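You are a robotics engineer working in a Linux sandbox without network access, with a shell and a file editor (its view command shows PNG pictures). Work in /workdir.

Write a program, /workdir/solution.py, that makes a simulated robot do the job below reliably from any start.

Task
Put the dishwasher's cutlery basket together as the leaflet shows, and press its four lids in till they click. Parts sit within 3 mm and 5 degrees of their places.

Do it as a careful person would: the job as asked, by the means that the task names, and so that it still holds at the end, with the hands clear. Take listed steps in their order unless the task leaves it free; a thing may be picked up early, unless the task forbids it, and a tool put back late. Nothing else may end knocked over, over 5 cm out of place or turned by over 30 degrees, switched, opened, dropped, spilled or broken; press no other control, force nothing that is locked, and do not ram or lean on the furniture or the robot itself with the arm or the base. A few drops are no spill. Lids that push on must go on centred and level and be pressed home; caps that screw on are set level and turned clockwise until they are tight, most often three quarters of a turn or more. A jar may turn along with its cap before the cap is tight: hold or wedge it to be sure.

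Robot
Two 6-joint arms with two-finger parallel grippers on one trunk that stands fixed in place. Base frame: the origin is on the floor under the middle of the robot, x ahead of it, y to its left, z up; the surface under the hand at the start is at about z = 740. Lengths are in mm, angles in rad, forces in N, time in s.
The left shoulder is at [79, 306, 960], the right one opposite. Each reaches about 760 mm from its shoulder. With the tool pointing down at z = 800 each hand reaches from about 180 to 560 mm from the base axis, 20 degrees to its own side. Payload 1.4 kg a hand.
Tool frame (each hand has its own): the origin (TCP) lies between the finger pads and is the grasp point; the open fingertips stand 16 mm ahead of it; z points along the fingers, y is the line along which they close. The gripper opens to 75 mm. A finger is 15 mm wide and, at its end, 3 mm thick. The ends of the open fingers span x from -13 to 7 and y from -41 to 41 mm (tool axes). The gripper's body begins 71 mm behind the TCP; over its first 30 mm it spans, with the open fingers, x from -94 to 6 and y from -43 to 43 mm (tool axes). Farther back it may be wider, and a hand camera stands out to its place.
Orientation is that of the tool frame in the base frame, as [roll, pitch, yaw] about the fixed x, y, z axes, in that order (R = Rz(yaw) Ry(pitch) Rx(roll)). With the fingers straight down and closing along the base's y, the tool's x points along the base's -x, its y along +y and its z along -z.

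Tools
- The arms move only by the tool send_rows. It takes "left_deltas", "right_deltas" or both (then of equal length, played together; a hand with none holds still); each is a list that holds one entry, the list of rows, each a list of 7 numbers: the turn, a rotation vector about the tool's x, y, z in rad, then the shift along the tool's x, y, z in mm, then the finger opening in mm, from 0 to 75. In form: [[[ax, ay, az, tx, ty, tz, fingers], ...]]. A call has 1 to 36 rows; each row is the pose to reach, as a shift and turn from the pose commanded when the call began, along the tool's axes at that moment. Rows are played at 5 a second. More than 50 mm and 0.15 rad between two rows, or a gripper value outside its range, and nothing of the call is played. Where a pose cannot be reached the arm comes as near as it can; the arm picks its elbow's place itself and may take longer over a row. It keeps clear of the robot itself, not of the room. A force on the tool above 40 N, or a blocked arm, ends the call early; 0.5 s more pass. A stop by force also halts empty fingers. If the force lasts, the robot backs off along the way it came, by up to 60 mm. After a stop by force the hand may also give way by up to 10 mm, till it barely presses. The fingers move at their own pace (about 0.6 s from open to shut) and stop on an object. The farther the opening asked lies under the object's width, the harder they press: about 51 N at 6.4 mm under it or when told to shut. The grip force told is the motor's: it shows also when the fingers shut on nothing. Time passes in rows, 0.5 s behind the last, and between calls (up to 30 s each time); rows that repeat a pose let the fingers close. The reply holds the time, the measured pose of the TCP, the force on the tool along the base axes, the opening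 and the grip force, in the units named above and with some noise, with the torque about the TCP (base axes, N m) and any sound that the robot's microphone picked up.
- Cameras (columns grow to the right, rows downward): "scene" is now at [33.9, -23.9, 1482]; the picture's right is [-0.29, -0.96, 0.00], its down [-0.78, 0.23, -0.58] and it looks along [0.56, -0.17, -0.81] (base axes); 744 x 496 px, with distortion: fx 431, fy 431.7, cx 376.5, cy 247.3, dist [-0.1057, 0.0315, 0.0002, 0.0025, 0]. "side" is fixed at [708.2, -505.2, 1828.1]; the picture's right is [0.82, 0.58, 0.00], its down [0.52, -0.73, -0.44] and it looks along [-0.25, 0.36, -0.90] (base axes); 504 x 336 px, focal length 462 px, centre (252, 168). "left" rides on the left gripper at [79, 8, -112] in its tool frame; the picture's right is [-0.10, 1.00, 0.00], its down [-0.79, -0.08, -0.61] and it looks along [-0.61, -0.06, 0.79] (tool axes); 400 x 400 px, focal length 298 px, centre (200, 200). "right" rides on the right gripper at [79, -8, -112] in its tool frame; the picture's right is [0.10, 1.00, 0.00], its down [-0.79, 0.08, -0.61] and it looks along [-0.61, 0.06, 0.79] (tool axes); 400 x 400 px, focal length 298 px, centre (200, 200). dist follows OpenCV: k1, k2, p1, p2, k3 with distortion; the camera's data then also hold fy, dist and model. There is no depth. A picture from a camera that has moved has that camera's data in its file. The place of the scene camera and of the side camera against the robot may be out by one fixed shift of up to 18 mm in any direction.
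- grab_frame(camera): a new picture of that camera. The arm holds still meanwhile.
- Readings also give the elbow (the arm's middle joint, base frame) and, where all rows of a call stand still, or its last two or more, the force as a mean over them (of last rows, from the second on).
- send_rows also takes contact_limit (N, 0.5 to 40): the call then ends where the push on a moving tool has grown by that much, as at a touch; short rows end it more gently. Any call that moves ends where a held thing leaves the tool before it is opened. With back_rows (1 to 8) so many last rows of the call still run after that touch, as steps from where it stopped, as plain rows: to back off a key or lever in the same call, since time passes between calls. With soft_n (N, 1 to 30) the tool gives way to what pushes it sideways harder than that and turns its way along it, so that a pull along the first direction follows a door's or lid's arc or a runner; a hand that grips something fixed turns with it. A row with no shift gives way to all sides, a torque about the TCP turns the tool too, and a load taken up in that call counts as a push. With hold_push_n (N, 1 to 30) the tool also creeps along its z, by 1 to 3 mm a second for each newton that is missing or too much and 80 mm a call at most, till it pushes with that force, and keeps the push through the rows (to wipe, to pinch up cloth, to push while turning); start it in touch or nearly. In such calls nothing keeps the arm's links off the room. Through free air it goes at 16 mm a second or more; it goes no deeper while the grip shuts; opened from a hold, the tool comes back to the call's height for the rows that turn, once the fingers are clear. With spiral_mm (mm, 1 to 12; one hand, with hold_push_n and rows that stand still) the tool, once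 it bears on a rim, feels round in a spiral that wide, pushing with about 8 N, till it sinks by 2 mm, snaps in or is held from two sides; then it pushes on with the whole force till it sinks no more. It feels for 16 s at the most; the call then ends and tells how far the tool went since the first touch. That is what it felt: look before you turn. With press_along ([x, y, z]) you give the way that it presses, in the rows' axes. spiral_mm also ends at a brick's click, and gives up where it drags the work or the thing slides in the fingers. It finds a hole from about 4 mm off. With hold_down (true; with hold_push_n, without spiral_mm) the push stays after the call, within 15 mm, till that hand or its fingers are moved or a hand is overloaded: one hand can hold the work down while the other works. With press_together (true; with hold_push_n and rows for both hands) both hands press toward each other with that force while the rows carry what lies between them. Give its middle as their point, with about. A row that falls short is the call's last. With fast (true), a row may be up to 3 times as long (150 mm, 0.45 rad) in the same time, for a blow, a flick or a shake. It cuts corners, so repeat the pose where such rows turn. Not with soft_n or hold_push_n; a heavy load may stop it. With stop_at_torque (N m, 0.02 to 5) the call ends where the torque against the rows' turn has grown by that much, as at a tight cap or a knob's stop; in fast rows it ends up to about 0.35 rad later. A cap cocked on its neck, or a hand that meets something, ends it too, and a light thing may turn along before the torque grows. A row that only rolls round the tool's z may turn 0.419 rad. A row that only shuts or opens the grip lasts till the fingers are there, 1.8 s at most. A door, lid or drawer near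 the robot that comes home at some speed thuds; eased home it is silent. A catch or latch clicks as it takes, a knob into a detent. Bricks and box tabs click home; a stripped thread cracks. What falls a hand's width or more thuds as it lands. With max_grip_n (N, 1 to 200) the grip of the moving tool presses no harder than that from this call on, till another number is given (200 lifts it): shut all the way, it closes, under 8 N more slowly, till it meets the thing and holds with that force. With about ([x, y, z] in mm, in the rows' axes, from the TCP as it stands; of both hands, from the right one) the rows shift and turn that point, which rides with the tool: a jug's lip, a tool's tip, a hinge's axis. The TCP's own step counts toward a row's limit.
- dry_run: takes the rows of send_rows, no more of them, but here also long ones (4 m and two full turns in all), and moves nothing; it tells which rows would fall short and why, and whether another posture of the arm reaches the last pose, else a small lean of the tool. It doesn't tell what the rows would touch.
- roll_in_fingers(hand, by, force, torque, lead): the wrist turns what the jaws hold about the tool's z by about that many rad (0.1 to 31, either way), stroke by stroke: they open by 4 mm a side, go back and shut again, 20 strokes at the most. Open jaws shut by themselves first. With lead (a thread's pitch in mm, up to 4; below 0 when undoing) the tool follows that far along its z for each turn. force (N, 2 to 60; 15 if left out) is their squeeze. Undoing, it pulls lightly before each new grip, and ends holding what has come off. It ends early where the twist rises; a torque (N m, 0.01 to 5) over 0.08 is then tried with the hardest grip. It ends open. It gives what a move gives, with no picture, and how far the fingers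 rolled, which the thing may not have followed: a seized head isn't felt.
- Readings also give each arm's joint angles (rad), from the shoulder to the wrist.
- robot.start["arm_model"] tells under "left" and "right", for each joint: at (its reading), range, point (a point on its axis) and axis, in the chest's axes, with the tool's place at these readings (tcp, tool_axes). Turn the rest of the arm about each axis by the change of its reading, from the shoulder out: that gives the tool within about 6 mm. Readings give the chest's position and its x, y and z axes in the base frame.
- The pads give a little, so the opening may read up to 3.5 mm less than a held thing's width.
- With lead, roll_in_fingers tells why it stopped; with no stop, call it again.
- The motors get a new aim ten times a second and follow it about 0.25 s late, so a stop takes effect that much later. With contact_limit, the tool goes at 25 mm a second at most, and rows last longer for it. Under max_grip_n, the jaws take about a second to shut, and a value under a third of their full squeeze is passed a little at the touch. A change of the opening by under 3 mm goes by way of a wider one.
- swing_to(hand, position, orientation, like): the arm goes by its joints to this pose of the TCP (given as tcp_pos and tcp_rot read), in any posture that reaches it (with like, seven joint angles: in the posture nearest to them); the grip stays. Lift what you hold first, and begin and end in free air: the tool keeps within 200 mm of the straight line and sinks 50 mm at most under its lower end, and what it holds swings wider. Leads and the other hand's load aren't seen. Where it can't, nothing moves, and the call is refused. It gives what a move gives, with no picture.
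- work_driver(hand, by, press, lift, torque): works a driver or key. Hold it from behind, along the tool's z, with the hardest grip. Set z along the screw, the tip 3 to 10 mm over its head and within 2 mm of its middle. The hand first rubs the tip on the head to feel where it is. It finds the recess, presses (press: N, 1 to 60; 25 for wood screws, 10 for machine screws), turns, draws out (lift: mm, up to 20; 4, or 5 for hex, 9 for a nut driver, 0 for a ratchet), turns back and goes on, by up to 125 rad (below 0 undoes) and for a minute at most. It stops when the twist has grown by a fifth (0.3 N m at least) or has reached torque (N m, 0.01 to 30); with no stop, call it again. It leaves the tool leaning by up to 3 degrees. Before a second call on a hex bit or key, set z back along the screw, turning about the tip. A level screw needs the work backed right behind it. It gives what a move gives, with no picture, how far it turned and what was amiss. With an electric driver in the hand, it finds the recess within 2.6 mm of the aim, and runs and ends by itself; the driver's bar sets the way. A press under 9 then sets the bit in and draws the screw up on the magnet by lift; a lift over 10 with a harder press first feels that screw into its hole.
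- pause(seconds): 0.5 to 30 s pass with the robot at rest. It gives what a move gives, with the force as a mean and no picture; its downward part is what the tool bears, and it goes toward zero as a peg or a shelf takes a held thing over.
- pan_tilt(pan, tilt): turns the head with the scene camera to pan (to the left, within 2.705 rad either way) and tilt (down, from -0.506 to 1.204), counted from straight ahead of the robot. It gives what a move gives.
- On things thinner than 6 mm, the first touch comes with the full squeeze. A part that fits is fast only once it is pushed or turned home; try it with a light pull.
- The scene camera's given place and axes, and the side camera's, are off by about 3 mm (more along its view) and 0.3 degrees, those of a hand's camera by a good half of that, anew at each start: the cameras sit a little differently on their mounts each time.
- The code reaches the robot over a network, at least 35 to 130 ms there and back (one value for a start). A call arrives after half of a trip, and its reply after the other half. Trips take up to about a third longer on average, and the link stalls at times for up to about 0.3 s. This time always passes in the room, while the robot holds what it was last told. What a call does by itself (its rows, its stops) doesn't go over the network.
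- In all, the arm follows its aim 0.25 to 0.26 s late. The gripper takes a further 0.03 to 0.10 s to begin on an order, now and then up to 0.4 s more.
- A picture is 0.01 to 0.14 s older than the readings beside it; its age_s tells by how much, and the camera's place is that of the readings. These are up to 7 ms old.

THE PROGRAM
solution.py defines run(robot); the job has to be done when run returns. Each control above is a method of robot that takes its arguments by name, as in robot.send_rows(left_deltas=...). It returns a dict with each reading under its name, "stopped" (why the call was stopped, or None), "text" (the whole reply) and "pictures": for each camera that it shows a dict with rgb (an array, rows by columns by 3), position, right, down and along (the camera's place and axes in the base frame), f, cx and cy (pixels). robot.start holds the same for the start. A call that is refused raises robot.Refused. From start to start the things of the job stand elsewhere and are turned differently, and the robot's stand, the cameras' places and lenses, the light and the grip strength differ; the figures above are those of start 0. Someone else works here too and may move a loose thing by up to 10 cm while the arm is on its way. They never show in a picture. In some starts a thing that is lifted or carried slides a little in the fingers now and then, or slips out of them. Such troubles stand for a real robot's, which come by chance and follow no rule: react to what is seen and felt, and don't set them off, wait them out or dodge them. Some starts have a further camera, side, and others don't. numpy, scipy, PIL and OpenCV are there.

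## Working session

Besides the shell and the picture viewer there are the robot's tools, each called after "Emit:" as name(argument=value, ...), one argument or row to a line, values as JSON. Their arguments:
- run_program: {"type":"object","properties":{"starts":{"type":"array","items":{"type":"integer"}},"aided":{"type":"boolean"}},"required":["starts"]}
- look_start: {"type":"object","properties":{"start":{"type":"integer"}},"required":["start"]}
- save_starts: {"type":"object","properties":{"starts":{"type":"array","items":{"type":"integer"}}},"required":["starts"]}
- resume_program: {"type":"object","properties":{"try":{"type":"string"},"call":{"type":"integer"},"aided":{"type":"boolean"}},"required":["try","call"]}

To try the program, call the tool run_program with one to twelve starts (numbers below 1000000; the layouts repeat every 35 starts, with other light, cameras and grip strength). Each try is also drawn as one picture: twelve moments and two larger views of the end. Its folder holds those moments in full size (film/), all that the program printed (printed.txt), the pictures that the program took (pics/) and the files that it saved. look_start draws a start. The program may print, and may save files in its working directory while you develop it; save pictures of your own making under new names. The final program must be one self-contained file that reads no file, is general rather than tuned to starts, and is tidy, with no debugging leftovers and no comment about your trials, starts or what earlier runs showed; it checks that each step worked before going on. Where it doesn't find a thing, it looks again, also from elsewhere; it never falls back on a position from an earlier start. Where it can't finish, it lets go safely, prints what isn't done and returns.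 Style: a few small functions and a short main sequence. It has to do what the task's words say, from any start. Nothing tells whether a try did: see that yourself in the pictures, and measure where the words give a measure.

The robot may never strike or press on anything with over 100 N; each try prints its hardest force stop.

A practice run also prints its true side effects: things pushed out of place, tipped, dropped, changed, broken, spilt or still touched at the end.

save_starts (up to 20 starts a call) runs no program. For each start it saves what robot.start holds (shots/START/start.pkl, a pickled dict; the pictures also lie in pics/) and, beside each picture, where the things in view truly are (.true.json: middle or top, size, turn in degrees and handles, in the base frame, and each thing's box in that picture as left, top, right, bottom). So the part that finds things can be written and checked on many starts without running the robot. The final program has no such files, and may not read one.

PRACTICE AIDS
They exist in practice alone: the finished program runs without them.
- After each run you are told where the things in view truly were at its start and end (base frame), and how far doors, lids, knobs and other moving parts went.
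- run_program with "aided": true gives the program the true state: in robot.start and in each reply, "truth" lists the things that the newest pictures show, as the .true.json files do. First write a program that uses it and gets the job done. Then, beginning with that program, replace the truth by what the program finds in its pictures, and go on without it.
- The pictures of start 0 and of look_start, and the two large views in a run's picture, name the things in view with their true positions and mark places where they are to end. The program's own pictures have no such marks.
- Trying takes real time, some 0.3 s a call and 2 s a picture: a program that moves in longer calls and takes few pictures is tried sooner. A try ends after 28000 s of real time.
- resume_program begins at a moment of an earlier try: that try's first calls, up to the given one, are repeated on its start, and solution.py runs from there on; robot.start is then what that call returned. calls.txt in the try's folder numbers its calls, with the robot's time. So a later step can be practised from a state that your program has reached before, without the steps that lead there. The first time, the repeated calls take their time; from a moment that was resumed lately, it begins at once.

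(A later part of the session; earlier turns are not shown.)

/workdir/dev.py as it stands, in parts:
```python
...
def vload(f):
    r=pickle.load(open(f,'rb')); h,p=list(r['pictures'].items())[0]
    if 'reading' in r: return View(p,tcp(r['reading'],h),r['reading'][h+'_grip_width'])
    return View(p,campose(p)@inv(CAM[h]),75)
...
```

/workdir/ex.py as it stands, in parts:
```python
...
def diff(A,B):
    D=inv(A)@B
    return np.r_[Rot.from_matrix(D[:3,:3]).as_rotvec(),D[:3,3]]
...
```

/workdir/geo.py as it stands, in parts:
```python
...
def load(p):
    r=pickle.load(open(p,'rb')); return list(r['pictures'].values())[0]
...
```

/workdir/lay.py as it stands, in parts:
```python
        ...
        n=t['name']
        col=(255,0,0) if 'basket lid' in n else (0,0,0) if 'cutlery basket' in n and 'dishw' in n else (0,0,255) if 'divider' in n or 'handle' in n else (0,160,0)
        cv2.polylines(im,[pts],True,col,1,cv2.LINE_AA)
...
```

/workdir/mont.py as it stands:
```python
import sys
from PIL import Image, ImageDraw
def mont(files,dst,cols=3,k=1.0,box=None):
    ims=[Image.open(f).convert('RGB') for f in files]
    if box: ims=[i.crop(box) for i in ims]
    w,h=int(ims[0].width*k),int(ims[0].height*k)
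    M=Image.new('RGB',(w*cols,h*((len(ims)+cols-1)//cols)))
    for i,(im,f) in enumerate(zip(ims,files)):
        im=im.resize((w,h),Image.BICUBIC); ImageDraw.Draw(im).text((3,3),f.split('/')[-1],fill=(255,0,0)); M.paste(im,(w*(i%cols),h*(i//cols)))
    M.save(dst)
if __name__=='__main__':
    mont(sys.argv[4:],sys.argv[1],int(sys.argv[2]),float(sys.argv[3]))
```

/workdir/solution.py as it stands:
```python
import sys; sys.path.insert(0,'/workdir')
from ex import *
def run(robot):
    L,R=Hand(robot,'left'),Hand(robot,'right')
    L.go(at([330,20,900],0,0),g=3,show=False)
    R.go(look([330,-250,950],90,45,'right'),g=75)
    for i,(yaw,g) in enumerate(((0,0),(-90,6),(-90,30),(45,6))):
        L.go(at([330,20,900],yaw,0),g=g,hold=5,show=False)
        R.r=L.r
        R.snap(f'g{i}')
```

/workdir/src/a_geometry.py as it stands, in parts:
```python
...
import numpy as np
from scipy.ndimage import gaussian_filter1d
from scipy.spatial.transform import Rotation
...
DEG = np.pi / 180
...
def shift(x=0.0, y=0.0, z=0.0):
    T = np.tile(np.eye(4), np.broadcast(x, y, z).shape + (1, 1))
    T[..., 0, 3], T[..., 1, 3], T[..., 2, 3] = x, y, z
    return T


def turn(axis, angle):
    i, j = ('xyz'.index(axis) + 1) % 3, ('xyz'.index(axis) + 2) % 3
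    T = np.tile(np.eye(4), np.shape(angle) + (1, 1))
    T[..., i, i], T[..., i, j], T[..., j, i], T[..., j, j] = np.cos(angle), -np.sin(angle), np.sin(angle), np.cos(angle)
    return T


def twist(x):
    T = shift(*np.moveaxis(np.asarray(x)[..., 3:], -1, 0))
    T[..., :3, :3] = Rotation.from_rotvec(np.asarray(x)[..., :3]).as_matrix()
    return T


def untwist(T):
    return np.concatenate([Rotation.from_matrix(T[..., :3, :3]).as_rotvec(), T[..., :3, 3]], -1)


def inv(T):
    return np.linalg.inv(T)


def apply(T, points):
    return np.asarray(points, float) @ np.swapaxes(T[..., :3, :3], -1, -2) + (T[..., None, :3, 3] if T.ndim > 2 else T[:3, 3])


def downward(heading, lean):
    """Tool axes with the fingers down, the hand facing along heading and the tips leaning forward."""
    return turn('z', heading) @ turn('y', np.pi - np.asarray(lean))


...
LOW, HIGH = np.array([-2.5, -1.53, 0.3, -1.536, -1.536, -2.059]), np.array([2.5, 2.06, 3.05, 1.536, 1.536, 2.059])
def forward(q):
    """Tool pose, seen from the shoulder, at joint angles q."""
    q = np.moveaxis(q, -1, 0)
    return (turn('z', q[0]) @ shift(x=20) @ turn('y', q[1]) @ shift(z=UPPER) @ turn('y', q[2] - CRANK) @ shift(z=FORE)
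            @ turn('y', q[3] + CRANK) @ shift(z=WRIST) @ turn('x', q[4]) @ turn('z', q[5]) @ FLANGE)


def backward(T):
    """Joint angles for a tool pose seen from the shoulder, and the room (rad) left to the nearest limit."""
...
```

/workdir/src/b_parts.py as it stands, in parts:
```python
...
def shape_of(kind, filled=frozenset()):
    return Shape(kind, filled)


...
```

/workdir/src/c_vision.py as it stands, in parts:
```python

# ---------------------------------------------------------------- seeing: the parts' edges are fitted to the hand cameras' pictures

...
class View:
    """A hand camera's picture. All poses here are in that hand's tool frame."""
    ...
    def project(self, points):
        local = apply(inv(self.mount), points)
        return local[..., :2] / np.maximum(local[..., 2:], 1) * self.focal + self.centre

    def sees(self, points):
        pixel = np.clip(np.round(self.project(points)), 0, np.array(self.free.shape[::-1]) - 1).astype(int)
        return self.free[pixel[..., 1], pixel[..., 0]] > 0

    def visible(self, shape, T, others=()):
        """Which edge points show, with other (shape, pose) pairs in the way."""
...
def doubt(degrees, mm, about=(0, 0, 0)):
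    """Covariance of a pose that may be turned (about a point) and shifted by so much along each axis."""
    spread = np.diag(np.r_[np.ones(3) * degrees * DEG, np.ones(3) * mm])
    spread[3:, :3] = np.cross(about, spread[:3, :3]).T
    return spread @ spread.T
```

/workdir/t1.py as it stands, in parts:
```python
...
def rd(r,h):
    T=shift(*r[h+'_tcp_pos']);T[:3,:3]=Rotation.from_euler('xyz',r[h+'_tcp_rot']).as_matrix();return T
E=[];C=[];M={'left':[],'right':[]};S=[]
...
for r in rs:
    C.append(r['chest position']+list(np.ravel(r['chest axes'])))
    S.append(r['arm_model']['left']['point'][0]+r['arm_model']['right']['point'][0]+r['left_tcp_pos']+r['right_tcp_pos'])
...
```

```bash
cd /workdir; cat > src/d_arm.py <<'E'


# ---------------------------------------------------------------- what is believed about the arms' errors and the things' places

class Belief:
    """A Kalman filter over rows of six numbers: each corrects a pose or an arm's joint readings."""

    def __init__(self):
        self.x, self.cov = np.zeros((0, 6)), np.zeros((0, 0))

    def add(self, cov):
        self.x, self.cov = np.vstack([self.x, np.zeros(6)]), block_diag(self.cov, cov)
        return len(self.x) - 1

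    def loosen(self, row, cov, forget=False):
        span = slice(6 * row, 6 * row + 6)
        if forget:
            self.x[row] = self.cov[span] = self.cov[:, span] = 0
        self.cov[span, span] += cov

    def predict(self, model, x):
        nudged = x + np.eye(x.size).reshape(-1, *x.shape) * 1e-5
        return model(x), untwist(inv(model(x)) @ model(nudged)).T * 1e5

    def absorb(self, model, seen, noise):
        x = self.x
        for _ in range(3):
            pose, rate = self.predict(model, x)
            gain = self.cov @ rate.T @ inv(rate @ self.cov @ rate.T + noise)
            x = self.x + (gain @ (untwist(inv(pose) @ seen) + rate @ (x - self.x).ravel())).reshape(-1, 6)
        cov = self.cov - gain @ rate @ self.cov
        self.x, self.cov = x, (cov + cov.T) / 2


def resting(degrees, mm):
    """The doubt about a thing that stands level on the table."""
    return doubt([.05, .05, degrees], [mm, mm, .1])


class Thing:
    def __init__(self, belief, kind, place, filled=()):
        self.belief, self.kind, self.filled = belief, kind, frozenset(filled)
        self.origin, self.row = place, belief.add(resting(10, 30))

    def put(self, place, cov):
        self.origin = place
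        self.belief.loosen(self.row, cov, forget=True)

    def pose(self, x=None):
        return self.origin @ twist((self.belief.x if x is None else x)[..., self.row, :])

    @property
    def shape(self):
        return shape_of(self.kind, self.filled)


# ---------------------------------------------------------------- an arm

class Trouble(Exception):
    pass


def between(a, b, step=8.0):
    """Poses on the straight way from a (left out) to b."""
    way = untwist(inv(a) @ b)
    count = int(max(np.linalg.norm(way[3:]) / step, np.linalg.norm(way[:3]) / step * 200)) + 1
    return a @ twist(np.outer(np.arange(1, count + 1) / count, way))


def apart(a, b):
    """The distance (mm) and the angle (degrees) between two poses."""
    way = untwist(inv(a) @ b)
    return np.linalg.norm(way[..., 3:], axis=-1), np.linalg.norm(way[..., :3], axis=-1) / DEG


class Arm:
    def __init__(self, robot, belief, name, side):
        self.robot, self.belief, self.name, self.side = robot, belief, name, side
        self.shoulder = shift(*robot.start['chest position']) @ shift(60, 300 * side)
        self.rows = [belief.add(doubt(.1, 2)), belief.add(np.eye(6) * .035 ** 2), belief.add(doubt(.4, 2.5))]
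        self.lag, self.bias = np.array([3.5, 12, 5, 6, 6, 5]) / 1000, np.zeros(6)
        self.opening, self.load, self.grip = 75.0, None, None
        self.read(robot.start)
        self.aim = self.q
        picture = robot.start['pictures'][name]
        self.mount = inv(self.shoulder @ forward(self.q)) @ shift(*picture['position'])
        self.mount[:3, :3] = self.mount[:3, :3] @ Rotation.from_matrix(np.c_[picture['right'], picture['down'], picture['along']]).as_matrix()

    def read(self, reply):
        tool = shift(*reply[self.name + '_tcp_pos'])
        tool[:3, :3] = Rotation.from_euler('xyz', reply[self.name + '_tcp_rot']).as_matrix()
        self.reply, self.q, self.width = reply, backward(inv(self.shoulder) @ tool)[0], reply[self.name + '_grip_width']

    def pose(self, x=None, q=None):
        """Where the tool truly is at the joint readings q."""
        base, joints, tool = np.moveaxis((self.belief.x if x is None else x)[..., self.rows, :], -2, 0)
        return self.shoulder @ twist(base) @ forward((self.q if q is None else q) + joints) @ twist(tool)

    def solve(self, poses):
        base, joints, tool = self.belief.x[self.rows]
        q, room = backward(inv(self.shoulder @ twist(base)) @ poses @ inv(twist(tool)))
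        return q - joints, room

    def send(self, aims):
        """Plays joint aims as rows; tells whether all of them were played."""
        poses = [self.shoulder @ forward(self.aim)]
        for pose in self.shoulder @ forward(aims):
            mm, degrees = apart(poses[-1], pose)
            poses += list(between(poses[-1], pose, 25)) if mm > 48 or degrees > 8.4 else [pose]
        for first in range(0, len(poses) - 1, 36):
            deltas = untwist(inv(poses[first]) @ np.array(poses[first + 1:first + 37]))
            self.read(self.robot.send_rows(**{self.name + '_deltas': [[[*map(float, row), float(self.opening)] for row in deltas]]}))
            if self.reply['stopped'] or 'out of reach' in self.reply['text']:
                self.aim = self.q
                return False
        self.aim = aims[-1]
        return True

    def follow(self, path, free=True):
        """Follows joint angles, leading each joint by its friction; in free air that lead is learnt."""
        path = np.clip(np.vstack([path, path[-1]]), LOW + .03, HIGH - .03)
        steps = np.diff(np.vstack([self.q, path]), axis=0) / .002
        ways = np.array(list(itertools.accumulate(steps, lambda way, step: np.clip(way + step, -1, 1), initial=np.zeros(6)))[1:])
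        done = self.send(path + self.bias + self.lag * ways)
        self.belief.loosen(self.rows[1], np.eye(6) * .0003 ** 2)
        if done and free:
            short = np.clip(path[-1] - self.q, -.01, .01) * np.abs(ways[-1])
            self.lag, self.bias = np.clip(self.lag + .2 * short * ways[-1], .002, .02), np.clip(self.bias + .2 * short, -.02, .02)
        return done

    def line(self, *goals, step=8.0, free=True):
        goals = [self.pose(), *goals]
        path, room = self.solve(np.vstack([between(a, b, step) for a, b in zip(goals, goals[1:])]))
        if room[-1] < 0:
            raise Trouble('a pose is out of reach')
        return self.follow(path, free)

    def settle(self, goal, mm=1.0, step=8.0):
        for _ in range(4):
            self.line(goal, step=step)
            if apart(self.pose(), goal)[0] < mm:
                break

    def fingers(self, opening):
        self.opening = opening
        self.send(np.array([self.aim] * 3))

    def look(self):
        return View(self.robot.grab_frame(camera=self.name)['pictures'][self.name], self.mount, self.width)
E
sed -i 's/^from scipy.ndimage/from scipy.linalg import block_diag\nfrom scipy.ndimage/' src/a_geometry.py
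cat > devtools.py <<'E'
# appended to development builds only
import pickle,time
np.set_printoptions(precision=2,suppress=True,linewidth=200)
def fmt(T): return f"{T[:3,3].round(1)} {Rotation.from_matrix(T[:3,:3]).as_euler('xyz',degrees=True).round(1)}"
def draw(v,items,k=2,gain=.7,mask=False,others=()):
    im=cv2.resize((255*(v.rgb/255.)**gain).astype(np.uint8),None,fx=k,fy=k,interpolation=cv2.INTER_CUBIC)
    if mask:
        m=cv2.resize(v.free,None,fx=k,fy=k,interpolation=cv2.INTER_NEAREST); im[...,0][m==0]=np.minimum(im[...,0][m==0].astype(int)+50,255)
    for i,(sh,T) in enumerate(items):
        uv=((v.project(apply(T,sh.points[v.visible(sh,T,items[:i]+items[i+1:]+list(others))]))+.5)*k).astype(int)
        im[np.clip(uv[:,1],0,im.shape[0]-1),np.clip(uv[:,0],0,im.shape[1]-1)]=[(0,255,0),(255,0,0),(255,255,0),(0,255,255),(255,0,255)][i%5]
    return im[:int(305*k)]
def save(f,im): cv2.imwrite(f,im[...,::-1])
def true_pose(t): return shift(*t['centre'][:2],t['foot_top_z'][0])@turn('z',t['yaw']*DEG)
E
cat > exp1.py <<'E'
def run(robot):
    B=Belief();L=Arm(robot,B,'left',1);R=Arm(robot,B,'right',-1)
    tr=lambda n:[true_pose(t) for t in robot.start['truth'] if n in t['name']]
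    basket=Thing(B,BASKET,tr('cutlery basket')[0])
    rack=Thing(B,RACK,shift(z=-6)@sorted(tr('basket divider'),key=lambda T:T[1,3])[1],(0,1,2))
    stand=Thing(B,STAND,shift(z=-6)@tr('basket handle')[0],(0,))
    lids=[Thing(B,LID,T) for T in tr('basket lid')]
    things=[basket,rack,stand]+lids
    for t in things: t.put(t.origin,resting(1,2))
    cnt=[0]
    def travel(a,G,o=None):
        if o is not None: a.opening=o
        q,room=a.solve(G); 
        if room<.02: print('UNREACH',room)
        n=int(max(np.abs(q-a.q).max()/.07,apart(a.pose(),G)[0]/25))+2
        s=np.linspace(0,1,n+1)[1:];s=s*s*(3-2*s)
        a.follow(a.q+np.outer(s,q-a.q))
    def see(a,ts,tag=''):
        v=a.look();items=[];cnt[0]+=1
        held=[]
        if a.load:
            f=fit(v,shape_of(a.load),inv(a.grip),doubt([.5,2,.5],[2,1.5,2],inv(inv(a.grip))[:3,3]) if a.load is not LID else doubt(2,2))
            print('  held',round(f.score,1),round(f.quality,2),fmt(a.grip@f.pose),'sd',np.sqrt(np.diag(f.noise))*([57]*3+[1]*3));a.grip=inv(f.pose);held=[(shape_of(a.load),f.pose)]
        for t in ts:
            model=lambda x:inv(a.pose(x))@t.pose(x)
            B.loosen(t.row,doubt([0,0,.3],[.7,.7,0]))
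            g,H=B.predict(model,B.x)
            if v.sees(apply(g,t.shape.skin)).mean()<.3: continue
            f=fit(v,t.shape,g,H@B.cov@H.T*2+doubt(.3,1),held+[(o.shape,inv(a.pose())@o.pose()) for o in things if o is not t and o.kind is not LID])
            if f.quality>.12: B.absorb(model,f.pose,f.noise+doubt(.1,.3))
            print(cnt[0],tag,a.name,t.kind.name,round(f.score,1),round(f.quality,2),'innov',fmt(inv(g)@f.pose),'now',fmt(inv(t.origin)@t.pose()))
            items.append((t.shape,f.pose))
        save(f'o{cnt[0]:02d}.png',draw(v,items+held))
        pickle.dump((v.rgb,a.mount,a.width,[(t.kind.name,t.filled,inv(a.pose())@t.pose()) for t in things],a.load and a.load.name,a.grip),open(f'o{cnt[0]:02d}.pkl','wb'))
    park=lambda a:travel(a,shift(260,380*a.side,1000)@downward(0,0),0)
    park(L);park(R)
    for a in(R,L):
        for x,y,hd,ln in((290,150,-20,0),(330,60,10,0),(400,190,-60,5)):
            travel(a,shift(x,y*a.side,975)@downward(hd*a.side*DEG,ln*DEG));see(a,things)
        print(B.x[a.rows]*1e3)
        park(a)
    def pick(a,t,seat,kind,grips):
        src=lambda:t.pose()@seat
        g=max(grips,key=lambda g:a.solve(src()@g)[1])
        travel(a,shift(z=110)@src()@g,22);a.line(shift(z=40)@src()@g);see(a,[t],'pick')
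        a.settle(shift(z=22)@src()@g);see(a,[t],'pick')
        a.settle(src()@g,1.5,5);print('at',fmt(inv(src()@g)@a.pose()))
        a.grip=inv(src())@a.pose();a.fingers(0);print('width',a.width,fmt(inv(src()@g)@a.pose()));a.load=kind
        a.line(shift(z=30)@a.pose(),shift(z=105 if kind is not LID else 150)@a.pose())
    def place(a,i,entry):
        kind,seat=BASKET.seats[i]
        seat=max((seat,seat@turn('z',np.pi)),key=lambda s:a.solve(basket.pose()@s@a.grip)[1])
        at=lambda z,x=0,y=0:basket.pose()@seat@shift(x,y,z)@a.grip
        rel=lambda:fmt(inv(basket.pose()@seat)@a.pose()@inv(a.grip))+f" F {a.reply[a.name+'_ft_force']} {a.reply['stopped']} "+str([l for l in a.reply['text'].split('\n') if not l.startswith(('time','left','right','chest','head'))])
        out=np.sign((inv(seat)@[0,0,0,1])[1])*-8 if kind is LID else 0
        travel(a,at(entry+(18 if kind is not LID else 55),0,out));see(a,[basket],'over');print('rel',rel())
        a.line(at(entry+10,0,out))
        for k in range(2):
            a.settle(at(entry+4));see(a,[basket],'hover');print('rel',rel())
        a.line(at(entry+2),at(entry-8),step=2,free=False);B.loosen(basket.row,resting(1,2));see(a,[basket],'entry');print('rel',rel())
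        if kind is LID:
            for d in(2,5,8,12,16,20):
                a.line(at(-d),step=3,free=False);print(d,'rel',rel())
                if 'click' in a.reply['text']: break
            see(a,[basket],'pressed');print('rel',rel())
            a.line(at(0),free=False)
        else:
            for z in(50,25,2):
                a.line(at(z),step=4,free=False);B.loosen(basket.row,resting(1,2));see(a,[basket],'down');print('rel',rel())
        a.fingers(14);a.load=None;basket.filled|={i}
        a.line(shift(z=60)@a.pose());see(a,[basket],'after')
        a.line(shift(z=30)@a.pose())
    for i in range(3):
        pick(L,rack,RACK.seats[i][1],DIVIDER,DIVIDER.grips[[2,8]]);rack.filled-={i}
        place(L,i,92)
    park(L)
    pick(R,stand,STAND.seats[0][1],HANDLE,HANDLE.grips[[0,3]]);stand.filled-={0}
    place(R,3,92)
    for n,lid in enumerate(sorted(lids,key=lambda t:t.pose()[1,3])[:2]):
        pick(R,lid,np.eye(4),LID,LID.grips[[0,2]]);things.remove(lid)
        place(R,sorted(range(4,8),key=lambda i:(basket.pose()@BASKET.seats[i][1])[1,3])[n],9)
    park(R)
E
cat > build.sh <<'E'
#!/bin/bash
# usage: build.sh [extra files]
cd /workdir; cat src/[a-z]_*.py "$@" > solution.py; python3 -m py_compile solution.py
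E
chmod +x build.sh; ./build.sh devtools.py exp1.py
```

```text
(no output)
```

Emit:
run_program(
  starts=[26],
  aided=true,
)

```text
start 26: the program crashed; ended at 153 s after 92 calls; force stops 0; side effects: cb divider0 is still touched; picture: runs/011_start26/film.png
truly, at the start (base frame, mm): dishwasher cutlery basket middle [485.0, -10.0, 787.0], turned -90.0 degrees; basket divider middle [488.0, 259.0, 787.0], turned 3.0 degrees; basket divider middle [490.0, 219.0, 787.0], turned 3.0 degrees; basket divider middle [493.0, 179.0, 787.0], turned 3.0 degrees; basket handle middle [464.0, -181.0, 813.0], turned 2.0 degrees; slotted basket lid middle [299.0, 267.0, 751.0], turned 141.0 degrees; slotted basket lid middle [343.0, 94.0, 751.0], turned -147.0 degrees; slotted basket lid middle [310.0, -20.0, 751.0], turned 16.0 degrees; slotted basket lid middle [286.0, -177.0, 751.0], turned 34.0 degrees; handle stand middle [464.0, -181.0, 751.0], turned 2.0 degrees; divider stand middle [490.0, 219.0, 751.0], turned 3.0 degrees; spacer ring middle [450.0, 353.0, 744.0], turned -90.0 degrees; bamboo linen tray middle [450.0, -405.0, 762.0], turned -90.0 degrees; track shoe middle [510.0, 353.0, 746.0], turned -90.0 degrees; toothed window arm middle [273.0, 430.0, 746.0], turned -88.0 degrees; toothed window arm middle [357.0, 430.0, 746.0], turned -93.0 degrees
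truly, at the end (base frame, mm): dishwasher cutlery basket middle [485.0, -10.0, 787.0], turned -90.0 degrees; basket divider middle [464.0, -34.0, 876.0], turned -1.0 degrees; basket divider middle [485.0, -10.0, 785.0], turned -1.0 degrees; basket divider middle [485.0, 39.0, 785.0], turned 0.0 degrees; basket handle middle [464.0, -181.0, 813.0], turned 2.0 degrees; slotted basket lid middle [299.0, 267.0, 751.0], turned 141.0 degrees; slotted basket lid middle [343.0, 94.0, 751.0], turned -147.0 degrees; slotted basket lid middle [310.0, -20.0, 751.0], turned 16.0 degrees; slotted basket lid middle [286.0, -177.0, 751.0], turned 34.0 degrees; handle stand middle [464.0, -181.0, 751.0], turned 2.0 degrees; divider stand middle [490.0, 220.0, 751.0], turned 3.0 degrees; bamboo linen tray middle [450.0, -405.0, 762.0], turned -90.0 degrees; leaflet middle [722.0, 119.0, 873.0], turned -88.0 degrees; track shoe middle [510.0, 353.0, 746.0], turned -90.0 degrees
3  4.26  0.87  6.39  0.64 16.66]
21 hover left basket 96.4 0.33 innov [0.  0.5 0.7] [ 0.1 -0.2  0. ] now [0.1 0.5 0.1] [ 0.1 -0.  -0.1]
rel [ 0.4 -1.7 96. ] [-0.4 -0.1 -0. ] F [3.1, -2.5, -0.1] None []
  held 3.6 0.4 [-0.7  0.2 -0.2] [0.1 0.3 0. ] sd [ 0.62  4.2   0.85  6.28  0.64 16.33]
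22 entry left basket 108.2 0.35 innov [-0.7 -0.1  0.4] [ 0.1 -0.1 -0. ] now [-0.6  0.3  0.1] [ 0.1 -0.  -0.1]
rel [ 0.   0.3 84.4] [0.2 0.2 0.2] F [3.4, -3.8, 0.8] None []
  held 1.4 0.16 [-0.4 -0.3 -0.1] [-0.1  0.2  0.1] sd [ 0.62  4.2   0.84  6.25  0.63 16.15]
23 down left basket 127.0 0.34 innov [ 0.4 -0.4  0.4] [ 0.1  0.  -0.1] now [-0.3 -0.1  0.1] [ 0.1 -0.  -0.2]
rel [-0.6  0.1 50.6] [-0.   0.3  0.3] F [0.5, -0.8, 0.4] None []
  held 1.6 0.17 [ 0.  -1.1  0.1] [-0.2  0.1  0. ] sd [ 0.62  4.05  0.83  6.04  0.64 15.53]
24 down left basket 158.0 0.39 innov [-0.3 -0.4  0.1] [-0.1  0.1 -0. ] now [-0.5 -0.3  0.1] [ 0.1  0.  -0.3]
rel [-0.2 -0.5 24.4] [-0.1  0.1  0.2] F [-0.4, -0.2, 0.7] None []
  held 3.5 0.38 [ 0.6 -0.1  0.2] [-0.  -0.2 -0. ] sd [ 0.62  4.07  0.84  6.08  0.65 15.68]
25 down left basket 190.9 0.48 innov [-0.4  0.1  0.6] [-0.   0.2  0.1] now [-0.8 -0.2  0.1] [ 0.1  0.  -0.3]
rel [ 0.1 -0.5  0.1] [ 0.  -0.1  0.1] F [3.2, -3.0, 2.2] None []
26 after left basket 121.4 0.34 innov [ 0.1  0.5 -0.3] [-0.  -0.1  0.1] now [-0.8  0.1  0.1] [ 0.1  0.  -0.2]
27 pick left rack 56.1 1.15 innov [-0.4  1.1 -1.1] [-0.1  0.1 -0. ] now [-0.3  3.8 -0. ] [0.  0.  0.3]
28 pick left rack 54.8 1.06 innov [ 0.4 -1.  -0.1] [-0.   0.  -0.2] now [-0.   3.2 -0. ] [0.  0.  0.2]
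at [-0.2  0.1  0.5] [-0.1 -0.1  0.2]
width 2.0 [-0.2  0.1  0.6] [-0.1 -0.1  0.2]
UNREACH -0.5016410184290092
  held 3.2 0.35 [0.5 0.3 0.1] [ 0.2 -0.4  0. ] sd [ 0.6   3.96  0.83  5.94  0.62 15.6 ]
29 over left basket 86.1 0.31 innov [ 2.1 -0.  -1. ] [ 0.  -0.  -0.1] now [0.7 0.  0.2] [ 0.1  0.  -0.3]
rel [-20.9  26.   90.9] [ 1.5  0.7 -0.1] F [-3.2, 4.8, 2.6] None []
Traceback (most recent call last):
  File "solution.py", line 580, in run
    place(L,i,92)
    ~~~~~^^^^^^^^
  File "solution.py", line 562, in place
    a.line(at(entry+10,0,out))
    ~~~~~~^^^^^^^^^^^^^^^^^^^^
  File "solution.py", line 477, in line
    raise Trouble('a pose is out of reach')
<run_path>.Trouble: a pose is out of reach
```

```bash
cd /workdir; head -72 runs/011_start26/printed.txt | cut -c1-170; python3 mont.py v/m.png 2 1 runs/011_start26/o{02,05,08,10,12,15}.png
```

```text
1  right rack 6.9 0.37 innov [-15.6  19.4  13.2] [1.7 0.2 1.7] now [-0.1  0.   0. ] [0. 0. 0.]
1  right stand 20.0 1.06 innov [ 1.2 -2.7 -0.2] [0.3 0.2 0.6] now [ 0.2 -0.7 -0. ] [0.  0.  0.3]
1  right lid 9.9 0.54 innov [ 0.1 -0.6  0.2] [-0.  0. -0.] now [ 0.  -0.4  0. ] [ 0.  0. -0.]
1  right lid 15.6 0.65 innov [-1.1 -1.   0.5] [ 0.  -0.   0.1] now [-0.6 -0.5 -0. ] [ 0. -0.  0.]
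1  right lid 18.8 0.67 innov [-0.1 -1.1  1.1] [-0.   0.1 -0. ] now [ 0.1 -0.7  0. ] [ 0. -0. -0.]
2  right basket 25.3 0.29 innov [-0.6 -0.8 -1.3] [-0.4  0.2  0.2] now [-0.2 -0.3 -0. ] [-0.   0.   0.1]
2  right stand 23.0 0.47 innov [-0.1  0.9 -0.8] [0.2 0.2 0.4] now [ 0.1 -0.2 -0. ] [0.  0.  0.4]
2  right lid 22.2 0.71 innov [ 1.1 -0.1  0.3] [-0.1  0.   0. ] now [ 0.2 -0.5  0. ] [ 0.  0. -0.]
2  right lid 16.9 0.66 innov [-0.3 -0.4  1.1] [0.1 0.1 0.4] now [-0.8 -0.6  0. ] [-0.  -0.   0.2]
2  right lid 19.1 0.74 innov [-0.  -0.4  0.4] [-0.  0. -0.] now [-0.  -0.9  0. ] [-0.  -0.  -0.1]
3  right basket 11.2 0.27 innov [3.6 2.5 0.7] [ 0.2  0.3 -0. ] now [ 0.5  0.7 -0. ] [0.  0.  0.1]
3  right stand 36.2 0.58 innov [ 0.4 -0.3 -1. ] [ 0.3 -0.  -0.2] now [-0.1 -0.3 -0. ] [0.  0.  0.1]
3  right lid 4.0 0.48 innov [ 0.3 -2.1  0.6] [-0.  -0.  -0.2] now [ 0.2 -1.2  0. ] [ 0.  0. -0.]
3  right lid 6.2 0.48 innov [-0.8  0.   0.1] [-0.  0. -0.] now [-0.2 -0.5 -0. ] [ 0.  0. -0.]
3  right lid 10.2 0.5 innov [0.2 0.3 0.1] [0. 0. 0.] now [-0.7 -0.2  0. ] [-0.  -0.   0.2]
3  right lid 13.1 0.77 innov [0.2 0.4 0.2] [ 0.  0. -0.] now [ 0.1 -0.4  0. ] [-0.  -0.  -0.1]
[[   -0.2     -0.07     0.02  -283.66  -271.32  -327.41]
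 [    7.42    -2.47    18.82    -8.34    40.01    42.4 ]
 [   -5.37     0.43     1.45 -3368.94  1155.3    754.56]]
4  left rack 22.7 0.76 innov [11.2 -8.1  2.2] [ 0.1 -1.5 -1.1] now [-0.  -0.3 -0. ] [-0.  -0.  -0.2]
4  left stand 11.4 0.43 innov [-3.8 -1.1 -0.4] [ 0.1 -0.4 -0.4] now [-0.1 -0.7 -0. ] [ 0.  -0.   0.2]
4  left lid 16.7 0.66 innov [0.7 2.5 0.4] [-0.2 -0.   0.1] now [ 0.3 -0.4  0. ] [ 0.  -0.  -0.1]
4  left lid 11.8 0.58 innov [ 0. -0.  0.] [0. 0. 0.] now [-0.2 -0.4 -0. ] [ 0.  0. -0.]
4  left lid 10.8 0.51 innov [-0.  0.  0.] [-0. -0.  0.] now [-0.7 -0.3  0. ] [-0.  -0.   0.2]
5  left basket 22.0 0.24 innov [-0.2  0.9  0.7] [ 0.3 -0.1 -0. ] now [0.3 0.8 0. ] [0.  0.  0.1]
5  left rack 18.0 0.34 innov [ 0.1 -0.2 -0.8] [-0.1 -0.1  0.1] now [ 0.8  0.3 -0. ] [-0.  -0.   0.1]
5  left stand 8.5 0.64 innov [ 0.2 -0.3  0.4] [-0.1 -0.   0. ] now [-0.1 -0.7 -0. ] [ 0.  -0.   0.2]
5  left lid 8.9 0.54 innov [-0.1  0.3 -0.1] [-0.  0. -0.] now [ 0.3 -0.3  0. ] [ 0.  -0.  -0.2]
5  left lid 17.8 0.67 innov [-0.2 -0.2  0.3] [-0.  0. -0.] now [-0.3 -0.4  0. ] [ 0.  0. -0.]
5  left lid 16.8 0.65 innov [0.  0.  0.1] [-0.  0.  0.] now [-0.8 -0.4  0. ] [-0.  -0.   0.2]
6  left basket 10.1 0.32 innov [-1.8  1.3  0.7] [ 0.1 -0.1 -0.1] now [-0.2  1.1 -0. ] [0. 0. 0.]
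6  left rack 29.1 0.52 innov [0.1 0.8 0.5] [ 0.1 -0.1  0.3] now [ 0.6  0.7 -0. ] [ 0.  -0.   0.4]
6  left lid 14.5 0.58 innov [-0.5  0.9  0.1] [ 0. -0. -0.] now [-0.3  0.2  0. ] [0. 0. 0.]
6  left lid 7.9 0.45 innov [ 0.7 -0.7  0.1] [-0. -0.  0.] now [-0.3 -1.   0. ] [ 0.  -0.   0.3]
6  left lid 4.4 0.4 innov [ 0.7 -1.3 -0.1] [-0.  -0.   0.1] now [ 0.6 -1.2  0. ] [-0.  -0.  -0.1]
[[   -0.05     0.06     0.03   200.63   955.78   246.07]
 [   10.61     5.21    -5.52    24.28    12.84   -13.4 ]
 [    2.64    -1.45    -0.74 -1387.03   400.96  -648.17]]
7 pick left rack 63.1 0.56 innov [1.2 1.7 0.1] [ 0.  -0.3 -0.1] now [ 0.4  1.5 -0. ] [ 0.  -0.   0.4]
8 pick left rack 68.3 0.55 innov [ 0.2  1.1 -0.1] [ 0.1 -0.4  0.1] now [ 0.3  2.3 -0. ] [ 0.  -0.   0.4]
at [ 1.1 -0.4  0.6] [-0.   0.3  0.2]
width 2.0 [-0.4 -0.4  0.7] [-0.   0.1  0.1]
  held 4.0 0.45 [-0.4 -0.  -0.3] [ 0. -0.  0.] sd [ 0.61  4.14  0.86  6.21  0.63 16.27]
9 over left basket 87.7 0.34 innov [0.9 1.1 1.2] [ 0.7 -0.2 -0.1] now [-0.1  0.7  0. ] [ 0.  -0.   0.1]
rel [ -1.7   1.1 108.6] [0.3 0.6 0.2] F [-1.7, 2.1, -0.9] None []
  held 4.2 0.47 [ 0.1  0.  -0.1] [-0.  -0.2  0. ] sd [ 0.61  4.09  0.86  6.16  0.63 16.2 ]
10 hover left basket 97.0 0.35 innov [0.7 0.9 1.6] [ 0.6 -0.2 -0. ] now [0.1 1.  0. ] [ 0.  -0.   0.1]
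rel [ 0.   0.  94.5] [ 0.2  0.1 -0. ] F [1.7, 0.1, -0.7] None []
  held 3.3 0.36 [ 0.1  0.2 -0. ] [ 0.1 -0.1  0. ] sd [ 0.61  4.02  0.85  6.06  0.63 15.98]
11 hover left basket 97.2 0.35 innov [-0.3  0.1  0.9] [ 0.3 -0.2  0. ] now [-0.2  0.9  0. ] [ 0.  -0.   0.2]
rel [ 0.7 -0.  95.5] [ 0.1 -0.1  0. ] F [5.9, -4.0, 0.5] None []
  held 3.1 0.34 [-1.   0.2 -0.4] [0.1 0.5 0. ] sd [ 0.6   3.95  0.83  5.93  0.62 15.53]
12 entry left basket 99.5 0.35 innov [-0.2  0.1  0.3] [ 0.2 -0.1  0. ] now [-0.5  0.8  0. ] [ 0.  -0.   0.2]
rel [-0.8 -0.6 85.2] [-0.1  0.4 -0. ] F [3.8, -3.0, 0.9] None []
  held 1.3 0.14 [ 0.1 -0.1  0.1] [-0.  -0.1 -0.1] sd [ 0.6   3.99  0.83  5.99  0.62 15.74]
13 down left basket 118.5 0.38 innov [ 0.  -0.3 -0.4] [ 0.2  0.  -0.2] now [-0.4  0.3  0. ] [ 0. -0. -0.]
rel [-0.1  0.6 50.6] [-0.  -0.   0.2] F [-3.2, 3.2, 0.3] None []
  held 0.9 0.09 [-0.8 -1.4 -0.2] [-0.2  0.4  0.1] sd [ 0.6   3.75  0.79  5.61  0.63 14.53]
14 down left basket 128.1 0.4 innov [ 0.7 -0.2 -0.3] [ 0.2  0.1 -0.1] now [ 0.2 -0.1 -0. ] [ 0.1  0.  -0.1]
rel [-1.  -0.9 26.1] [-0.2  0.4  0.2] F [0.5, 0.2, 1.4] None []
  held 2.4 0.24 [ 0.8 -0.2  0.5] [ 0.1 -0.3 -0. ] sd [ 0.61  3.71  0.8   5.57  0.64 14.42]
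15 down left basket 134.0 0.43 innov [-0.5 -0.1 -0.2] [ 0.2  0.2 -0.1] now [-0.2 -0.4 -0. ] [ 0.1  0.  -0.3]
rel [ 0.2 -1.3  7.8] [-0.2 -0.3  0. ] F [0.2, 1.1, 2.7] None []
16 after left basket 110.7 0.36 innov [-0.5  1.   0.9] [ 0.1 -0.1  0.3] now [-0.6  0.5  0. ] [ 0.1  0.  -0.1]
17 pick left rack 56.2 0.81 innov [-1.1  0.5 -1.3] [ 0.   0.1 -0.1] now [-0.1  2.8 -0. ] [0.  0.  0.3]
18 pick left rack 58.0 0.81 innov [ 0.2  0.1 -0.4] [-0.   0.  -0.1] now [-0.1  2.9 -0. ] [0.  0.  0.3]
at [ 1.  -0.1 -0.2] [-0.1  0.   0. ]
width 2.1 [ 1.4 -0.2  1. ] [ 0.1  0.  -0.1]
UNREACH -0.02862909652270429
  held 4.6 0.54 [0.3 0.3 0.1] [ 0.1 -0.1  0.1] sd [ 0.62  4.3   0.87  6.45  0.63 16.82]
19 over left basket 86.4 0.33 innov [ 1.2 -0.3  0.1] [ 0.1 -0.  -0. ] now [0.2 0.5 0. ] [ 0.1 -0.  -0.1]
rel [ -0.1   1.4 110.5] [-0.1  0.1  0.3] F [-4.5, 4.5, -1.8] None []
```

View /workdir/v/m.png

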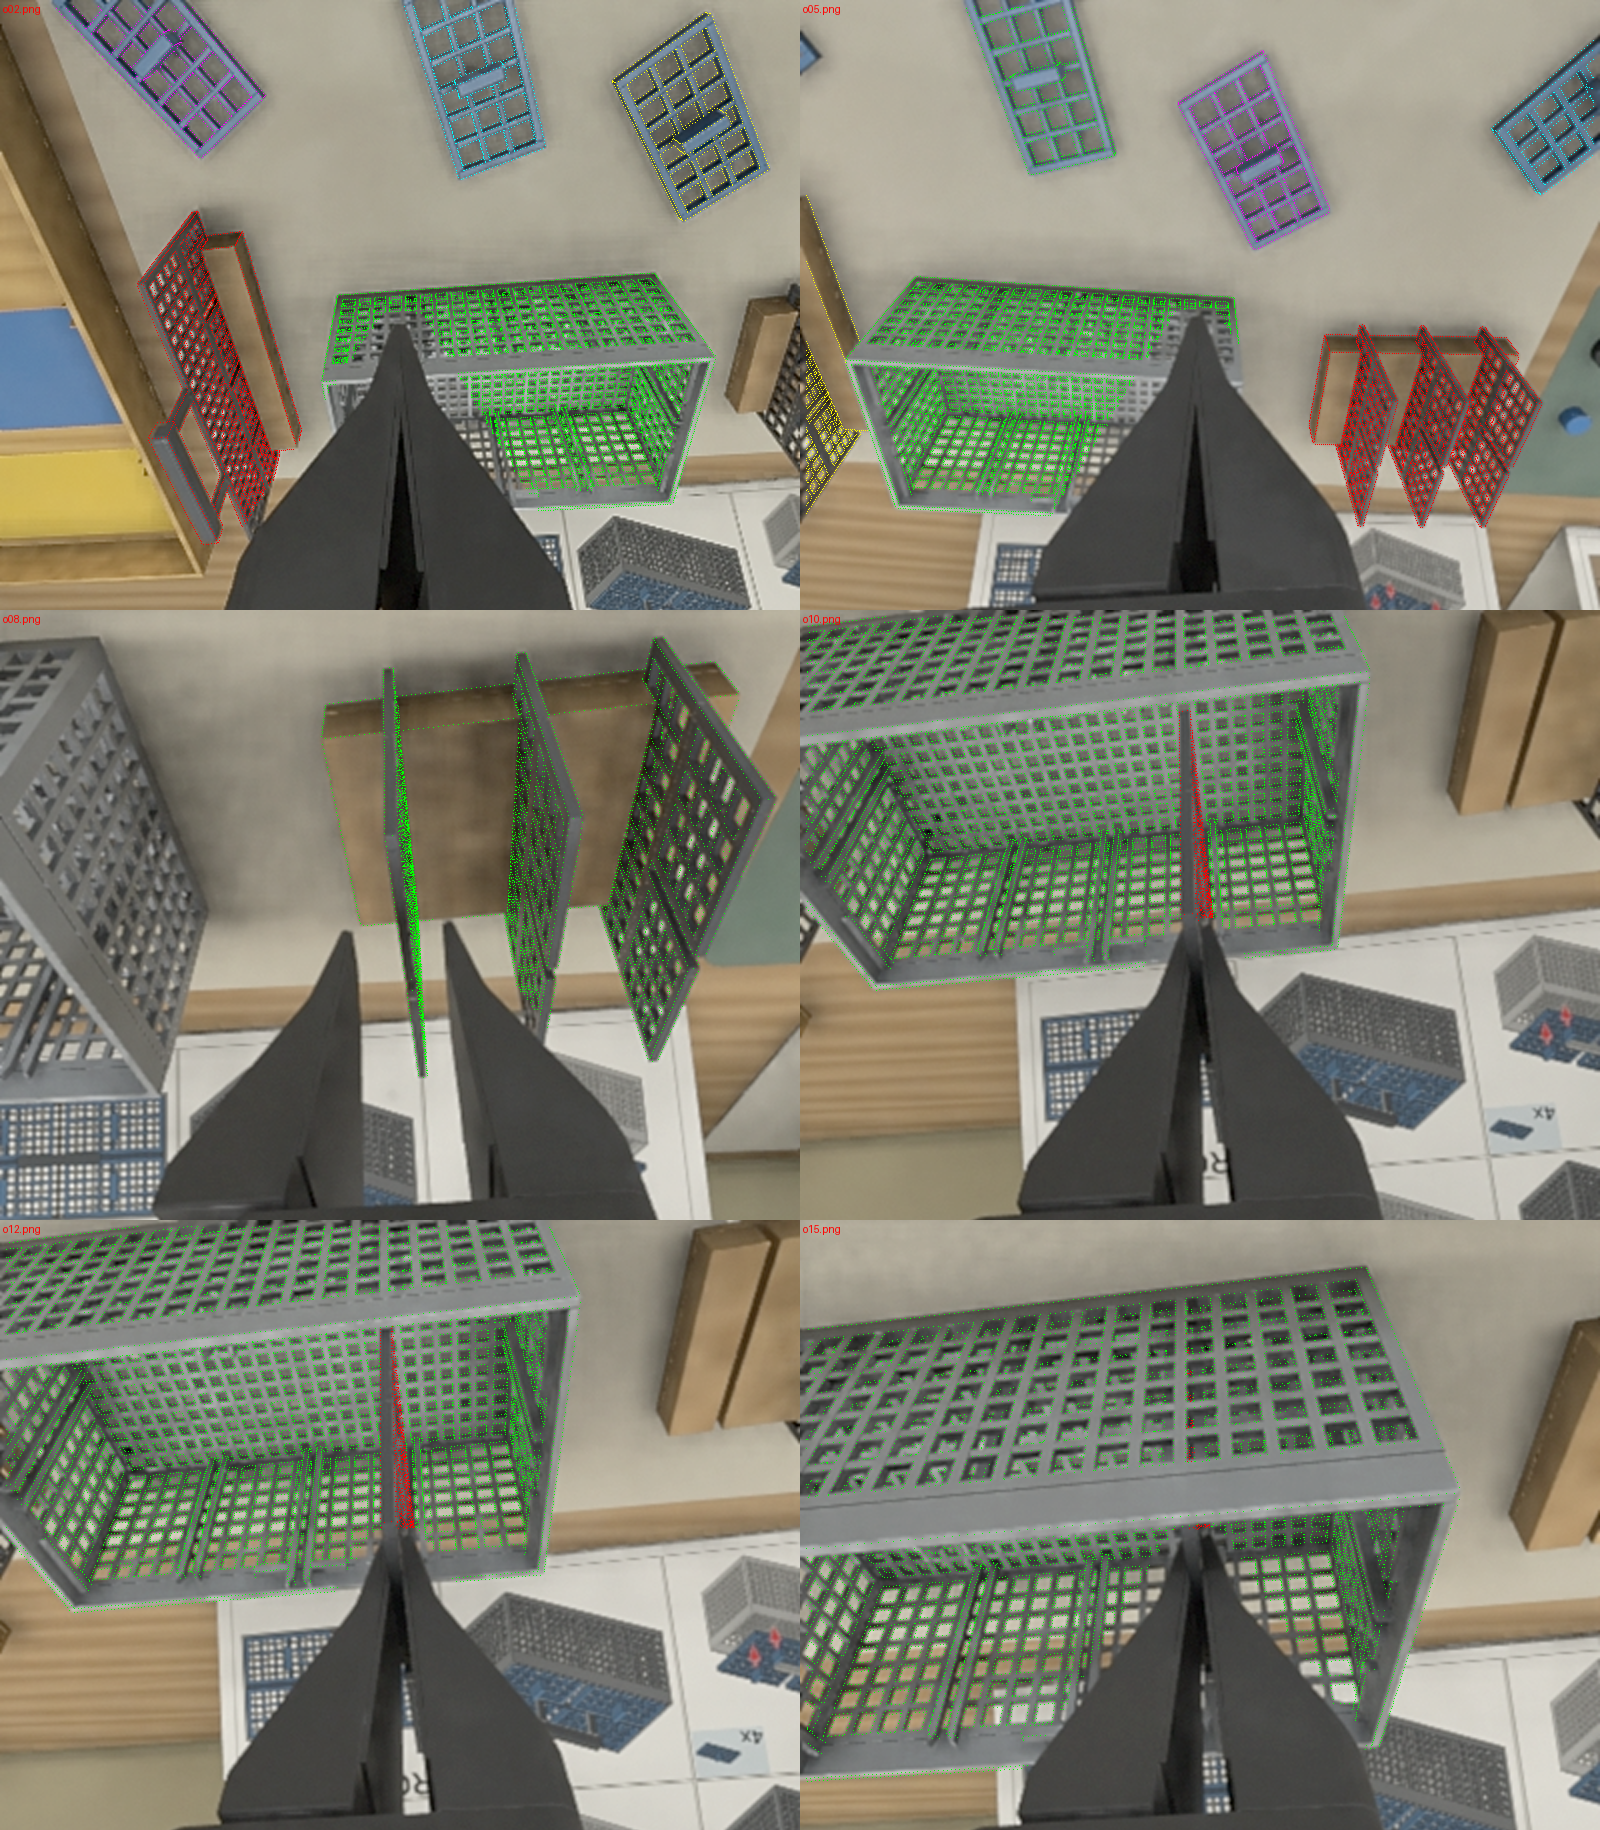

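```bash
cd /workdir; sed -i 's/DIVIDER.grips\[\[2,8\]\]/DIVIDER.grips[[5,11]]/; s/HANDLE.grips\[\[0,3\]\]/HANDLE.grips[[1,4]]/' exp1.py; ./build.sh devtools.py exp1.py
```

```text
(no output)
```

Emit:
run_program(
  starts=[11],
  aided=true,
)

```text
start 11: the program ran to its end; ended at 374 s after 223 calls; force stops 0; side effects: none; picture: runs/012_start11/film.png
truly, at the start (base frame, mm): dishwasher cutlery basket middle [401.0, -50.0, 787.0], turned -91.0 degrees; basket divider middle [375.0, 184.0, 787.0], turned 13.0 degrees; basket divider middle [384.0, 145.0, 787.0], turned 13.0 degrees; basket divider middle [393.0, 106.0, 787.0], turned 13.0 degrees; basket handle middle [458.0, -286.0, 813.0], turned -1.0 degrees; slotted basket lid middle [237.0, 199.0, 751.0], turned -175.0 degrees; slotted basket lid middle [248.0, 34.0, 751.0], turned 4.0 degrees; slotted basket lid middle [259.0, -69.0, 751.0], turned -5.0 degrees; slotted basket lid middle [221.0, -239.0, 751.0], turned 66.0 degrees; handle stand middle [458.0, -286.0, 751.0], turned -1.0 degrees; divider stand middle [384.0, 145.0, 751.0], turned 13.0 degrees; spacer ring middle [400.0, 253.0, 744.0], turned -90.0 degrees; track shoe middle [460.0, 253.0, 746.0], turned -90.0 degrees; bamboo linen tray middle [400.0, -505.0, 762.0], turned -90.0 degrees; leaflet middle [649.0, -30.0, 873.0], turned -88.0 degrees; spacer ring middle [400.0, 311.0, 744.0], turned -90.0 degrees
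truly, at the end (base frame, mm): dishwasher cutlery basket middle [451.0, -6.0, 787.0], turned -88.0 degrees; basket divider middle [453.0, -55.0, 785.0], turned 2.0 degrees; basket divider middle [451.0, -6.0, 785.0], turned 2.0 degrees; basket divider middle [449.0, 43.0, 785.0], turned 2.0 degrees; basket handle middle [426.0, 23.0, 836.0], turned 77.0 degrees; slotted basket lid middle [237.0, 199.0, 751.0], turned -175.0 degrees; slotted basket lid middle [248.0, 34.0, 751.0], turned 4.0 degrees; slotted basket lid middle [348.0, -33.0, 751.0], turned -55.0 degrees; slotted basket lid middle [221.0, -239.0, 751.0], turned 66.0 degrees; toothed window arm middle [224.0, 330.0, 746.0], turned -88.0 degrees; toothed window arm middle [308.0, 330.0, 746.0], turned -93.0 degrees; gear cover middle [228.0, 501.0, 752.0], turned -90.0 degrees; thumb nut middle [325.0, 516.0, 747.0], turned -90.0 degrees; spacer ring middle [400.0, 311.0, 744.0], turned -90.0 degrees; bamboo linen tray middle [400.0, -505.0, 762.0], turned -90.0 degrees; handle stand middle [458.0, -286.0, 751.0], turned -1.0 degrees
8, 0.4] None []
20 rel [ -1.3   1.1 -22.5] [ 0.1  0.1 -0.1] F [-3.8, -1.6, 1.0] None []
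  held 4.9 0.07 [ 0.1 -1.8  1. ] [1.6 0.9 1.3] sd [0.83 0.95 0.77 0.22 0.77 0.83]
53 pressed right basket 6.9 0.03 innov [ 3.6 -1.3  0.8] [ 0.4 -0.1  2.7] now [2.6 3.1 0.3] [-0.2 -0.  -0.4]
rel [ -1.2  -0.8 -21.5] [1.7 1.  1.2] F [-3.8, -1.6, 1.0] None []
54 after right basket 3.2 0.02 innov [-1.3  0.  -0.2] [-0.  -0.  -0.1] now [2.6 3.1 0.3] [-0.2 -0.  -0.4]
55 pick right lid 44.5 0.68 innov [0.2 1.1 2.1] [ 0.2 -0.  -0.4] now [ 0.8 -0.4  0. ] [ 0.   0.  -0.8]
56 pick right lid 44.8 0.67 innov [-0.1 -0.5  1.5] [ 0.1  0.2 -0. ] now [ 0.7 -0.2  0. ] [ 0.  0. -1.]
at [-0.2  0.2  0.3] [-0.   0.   0.1]
width 6.0 [-1.   0.1 -0.1] [-0.   0.   0.2]
  held 28.2 0.49 [-0.1  0.8  1.3] [1.8 0.6 0.2] sd [0.7  0.75 0.76 0.2  0.66 0.55]
57 over right basket 10.0 0.05 innov [ 0.3 -6.3  0.9] [ 0.3 -0.3  2.9] now [2.7 3.3 0.1] [-0.2 -0.  -0.4]
rel [ 0.7 -7.7 64.7] [1.7 0.7 0.2] F [-1.5, -0.7, 0.5] None []
  held 30.8 0.52 [0.  0.1 0.2] [ 1.6 -0.4  0.1] sd [0.71 0.77 0.74 0.2  0.64 0.56]
58 hover right basket 10.0 0.04 innov [-1.4  4.1 -0.3] [ 0.3 -0.   3.2] now [2.7 3.3 0.1] [-0.2 -0.  -0.4]
rel [-0.7  0.4 13.4] [ 1.8 -0.4  0.2] F [1.0, 1.4, 0.9] None []
  held 32.4 0.55 [0. 0. 0.] [-0.  0. -0.] sd [0.71 0.77 0.74 0.2  0.64 0.56]
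59 hover right basket 11.1 0.05 innov [-1.4  3.4  1.3] [-0.3 -0.1  1.6] now [2.7 3.3 0.1] [-0.2 -0.  -0.4]
rel [-0.9  0.3 13.7] [0.1 0.4 0.2] F [-3.0, -1.4, -1.5] None []
  held 30.0 0.51 [0. 0. 0.] [-0.  0.  0.] sd [0.71 0.77 0.74 0.2  0.64 0.56]
60 entry right basket 6.0 0.02 innov [-0.9  9.   1.5] [ 0.2 -0.2  3. ] now [2.7 3.3 0.1] [-0.2 -0.  -0.4]
rel [-4.6  5.2 12.3] [1.5 0.9 0.4] F [1.1, 1.0, 8.3] None []
2 rel [-4.2  6.3 12.2] [1.7 1.2 0. ] F [-1.3, -1.1, 8.6] None []
5 rel [-5.9  7.2 11.8] [2.1 1.4 0.2] F [-0.9, -0.6, 8.9] None []
8 rel [-5.6  8.  11.4] [2.2 1.5 0.2] F [-1.6, -1.0, 11.7] None []
12 rel [-6.5  9.  10.9] [2.6 1.8 0. ] F [-1.3, -0.1, 12.3] None []
16 rel [-8.6 12.8 10. ] [3.5 2.4 0.1] F [-3.1, -0.2, 13.3] None []
20 rel [-9.9 13.4  9.8] [3.8 2.5 0.2] F [-3.3, -3.1, 14.0] None []
  held 31.8 0.55 [-0.2  0.2 -0.2] [-0.6  0.4 -0. ] sd [0.71 0.76 0.75 0.2  0.65 0.56]
61 pressed right basket 6.7 0.02 innov [-2.6  6.2 -0.1] [-0.2 -0.2 -3.3] now [2.7 3.3 0.1] [-0.2 -0.  -0.4]
rel [-10.1  13.6   9.6] [3.2 2.9 0.2] F [-3.3, -3.1, 14.0] None []
62 after right basket 12.4 0.05 innov [ 3.4  0.6 -0.7] [ 0.  -0.3  3. ] now [2.7 3.3 0.1] [-0.2 -0.  -0.4]
```

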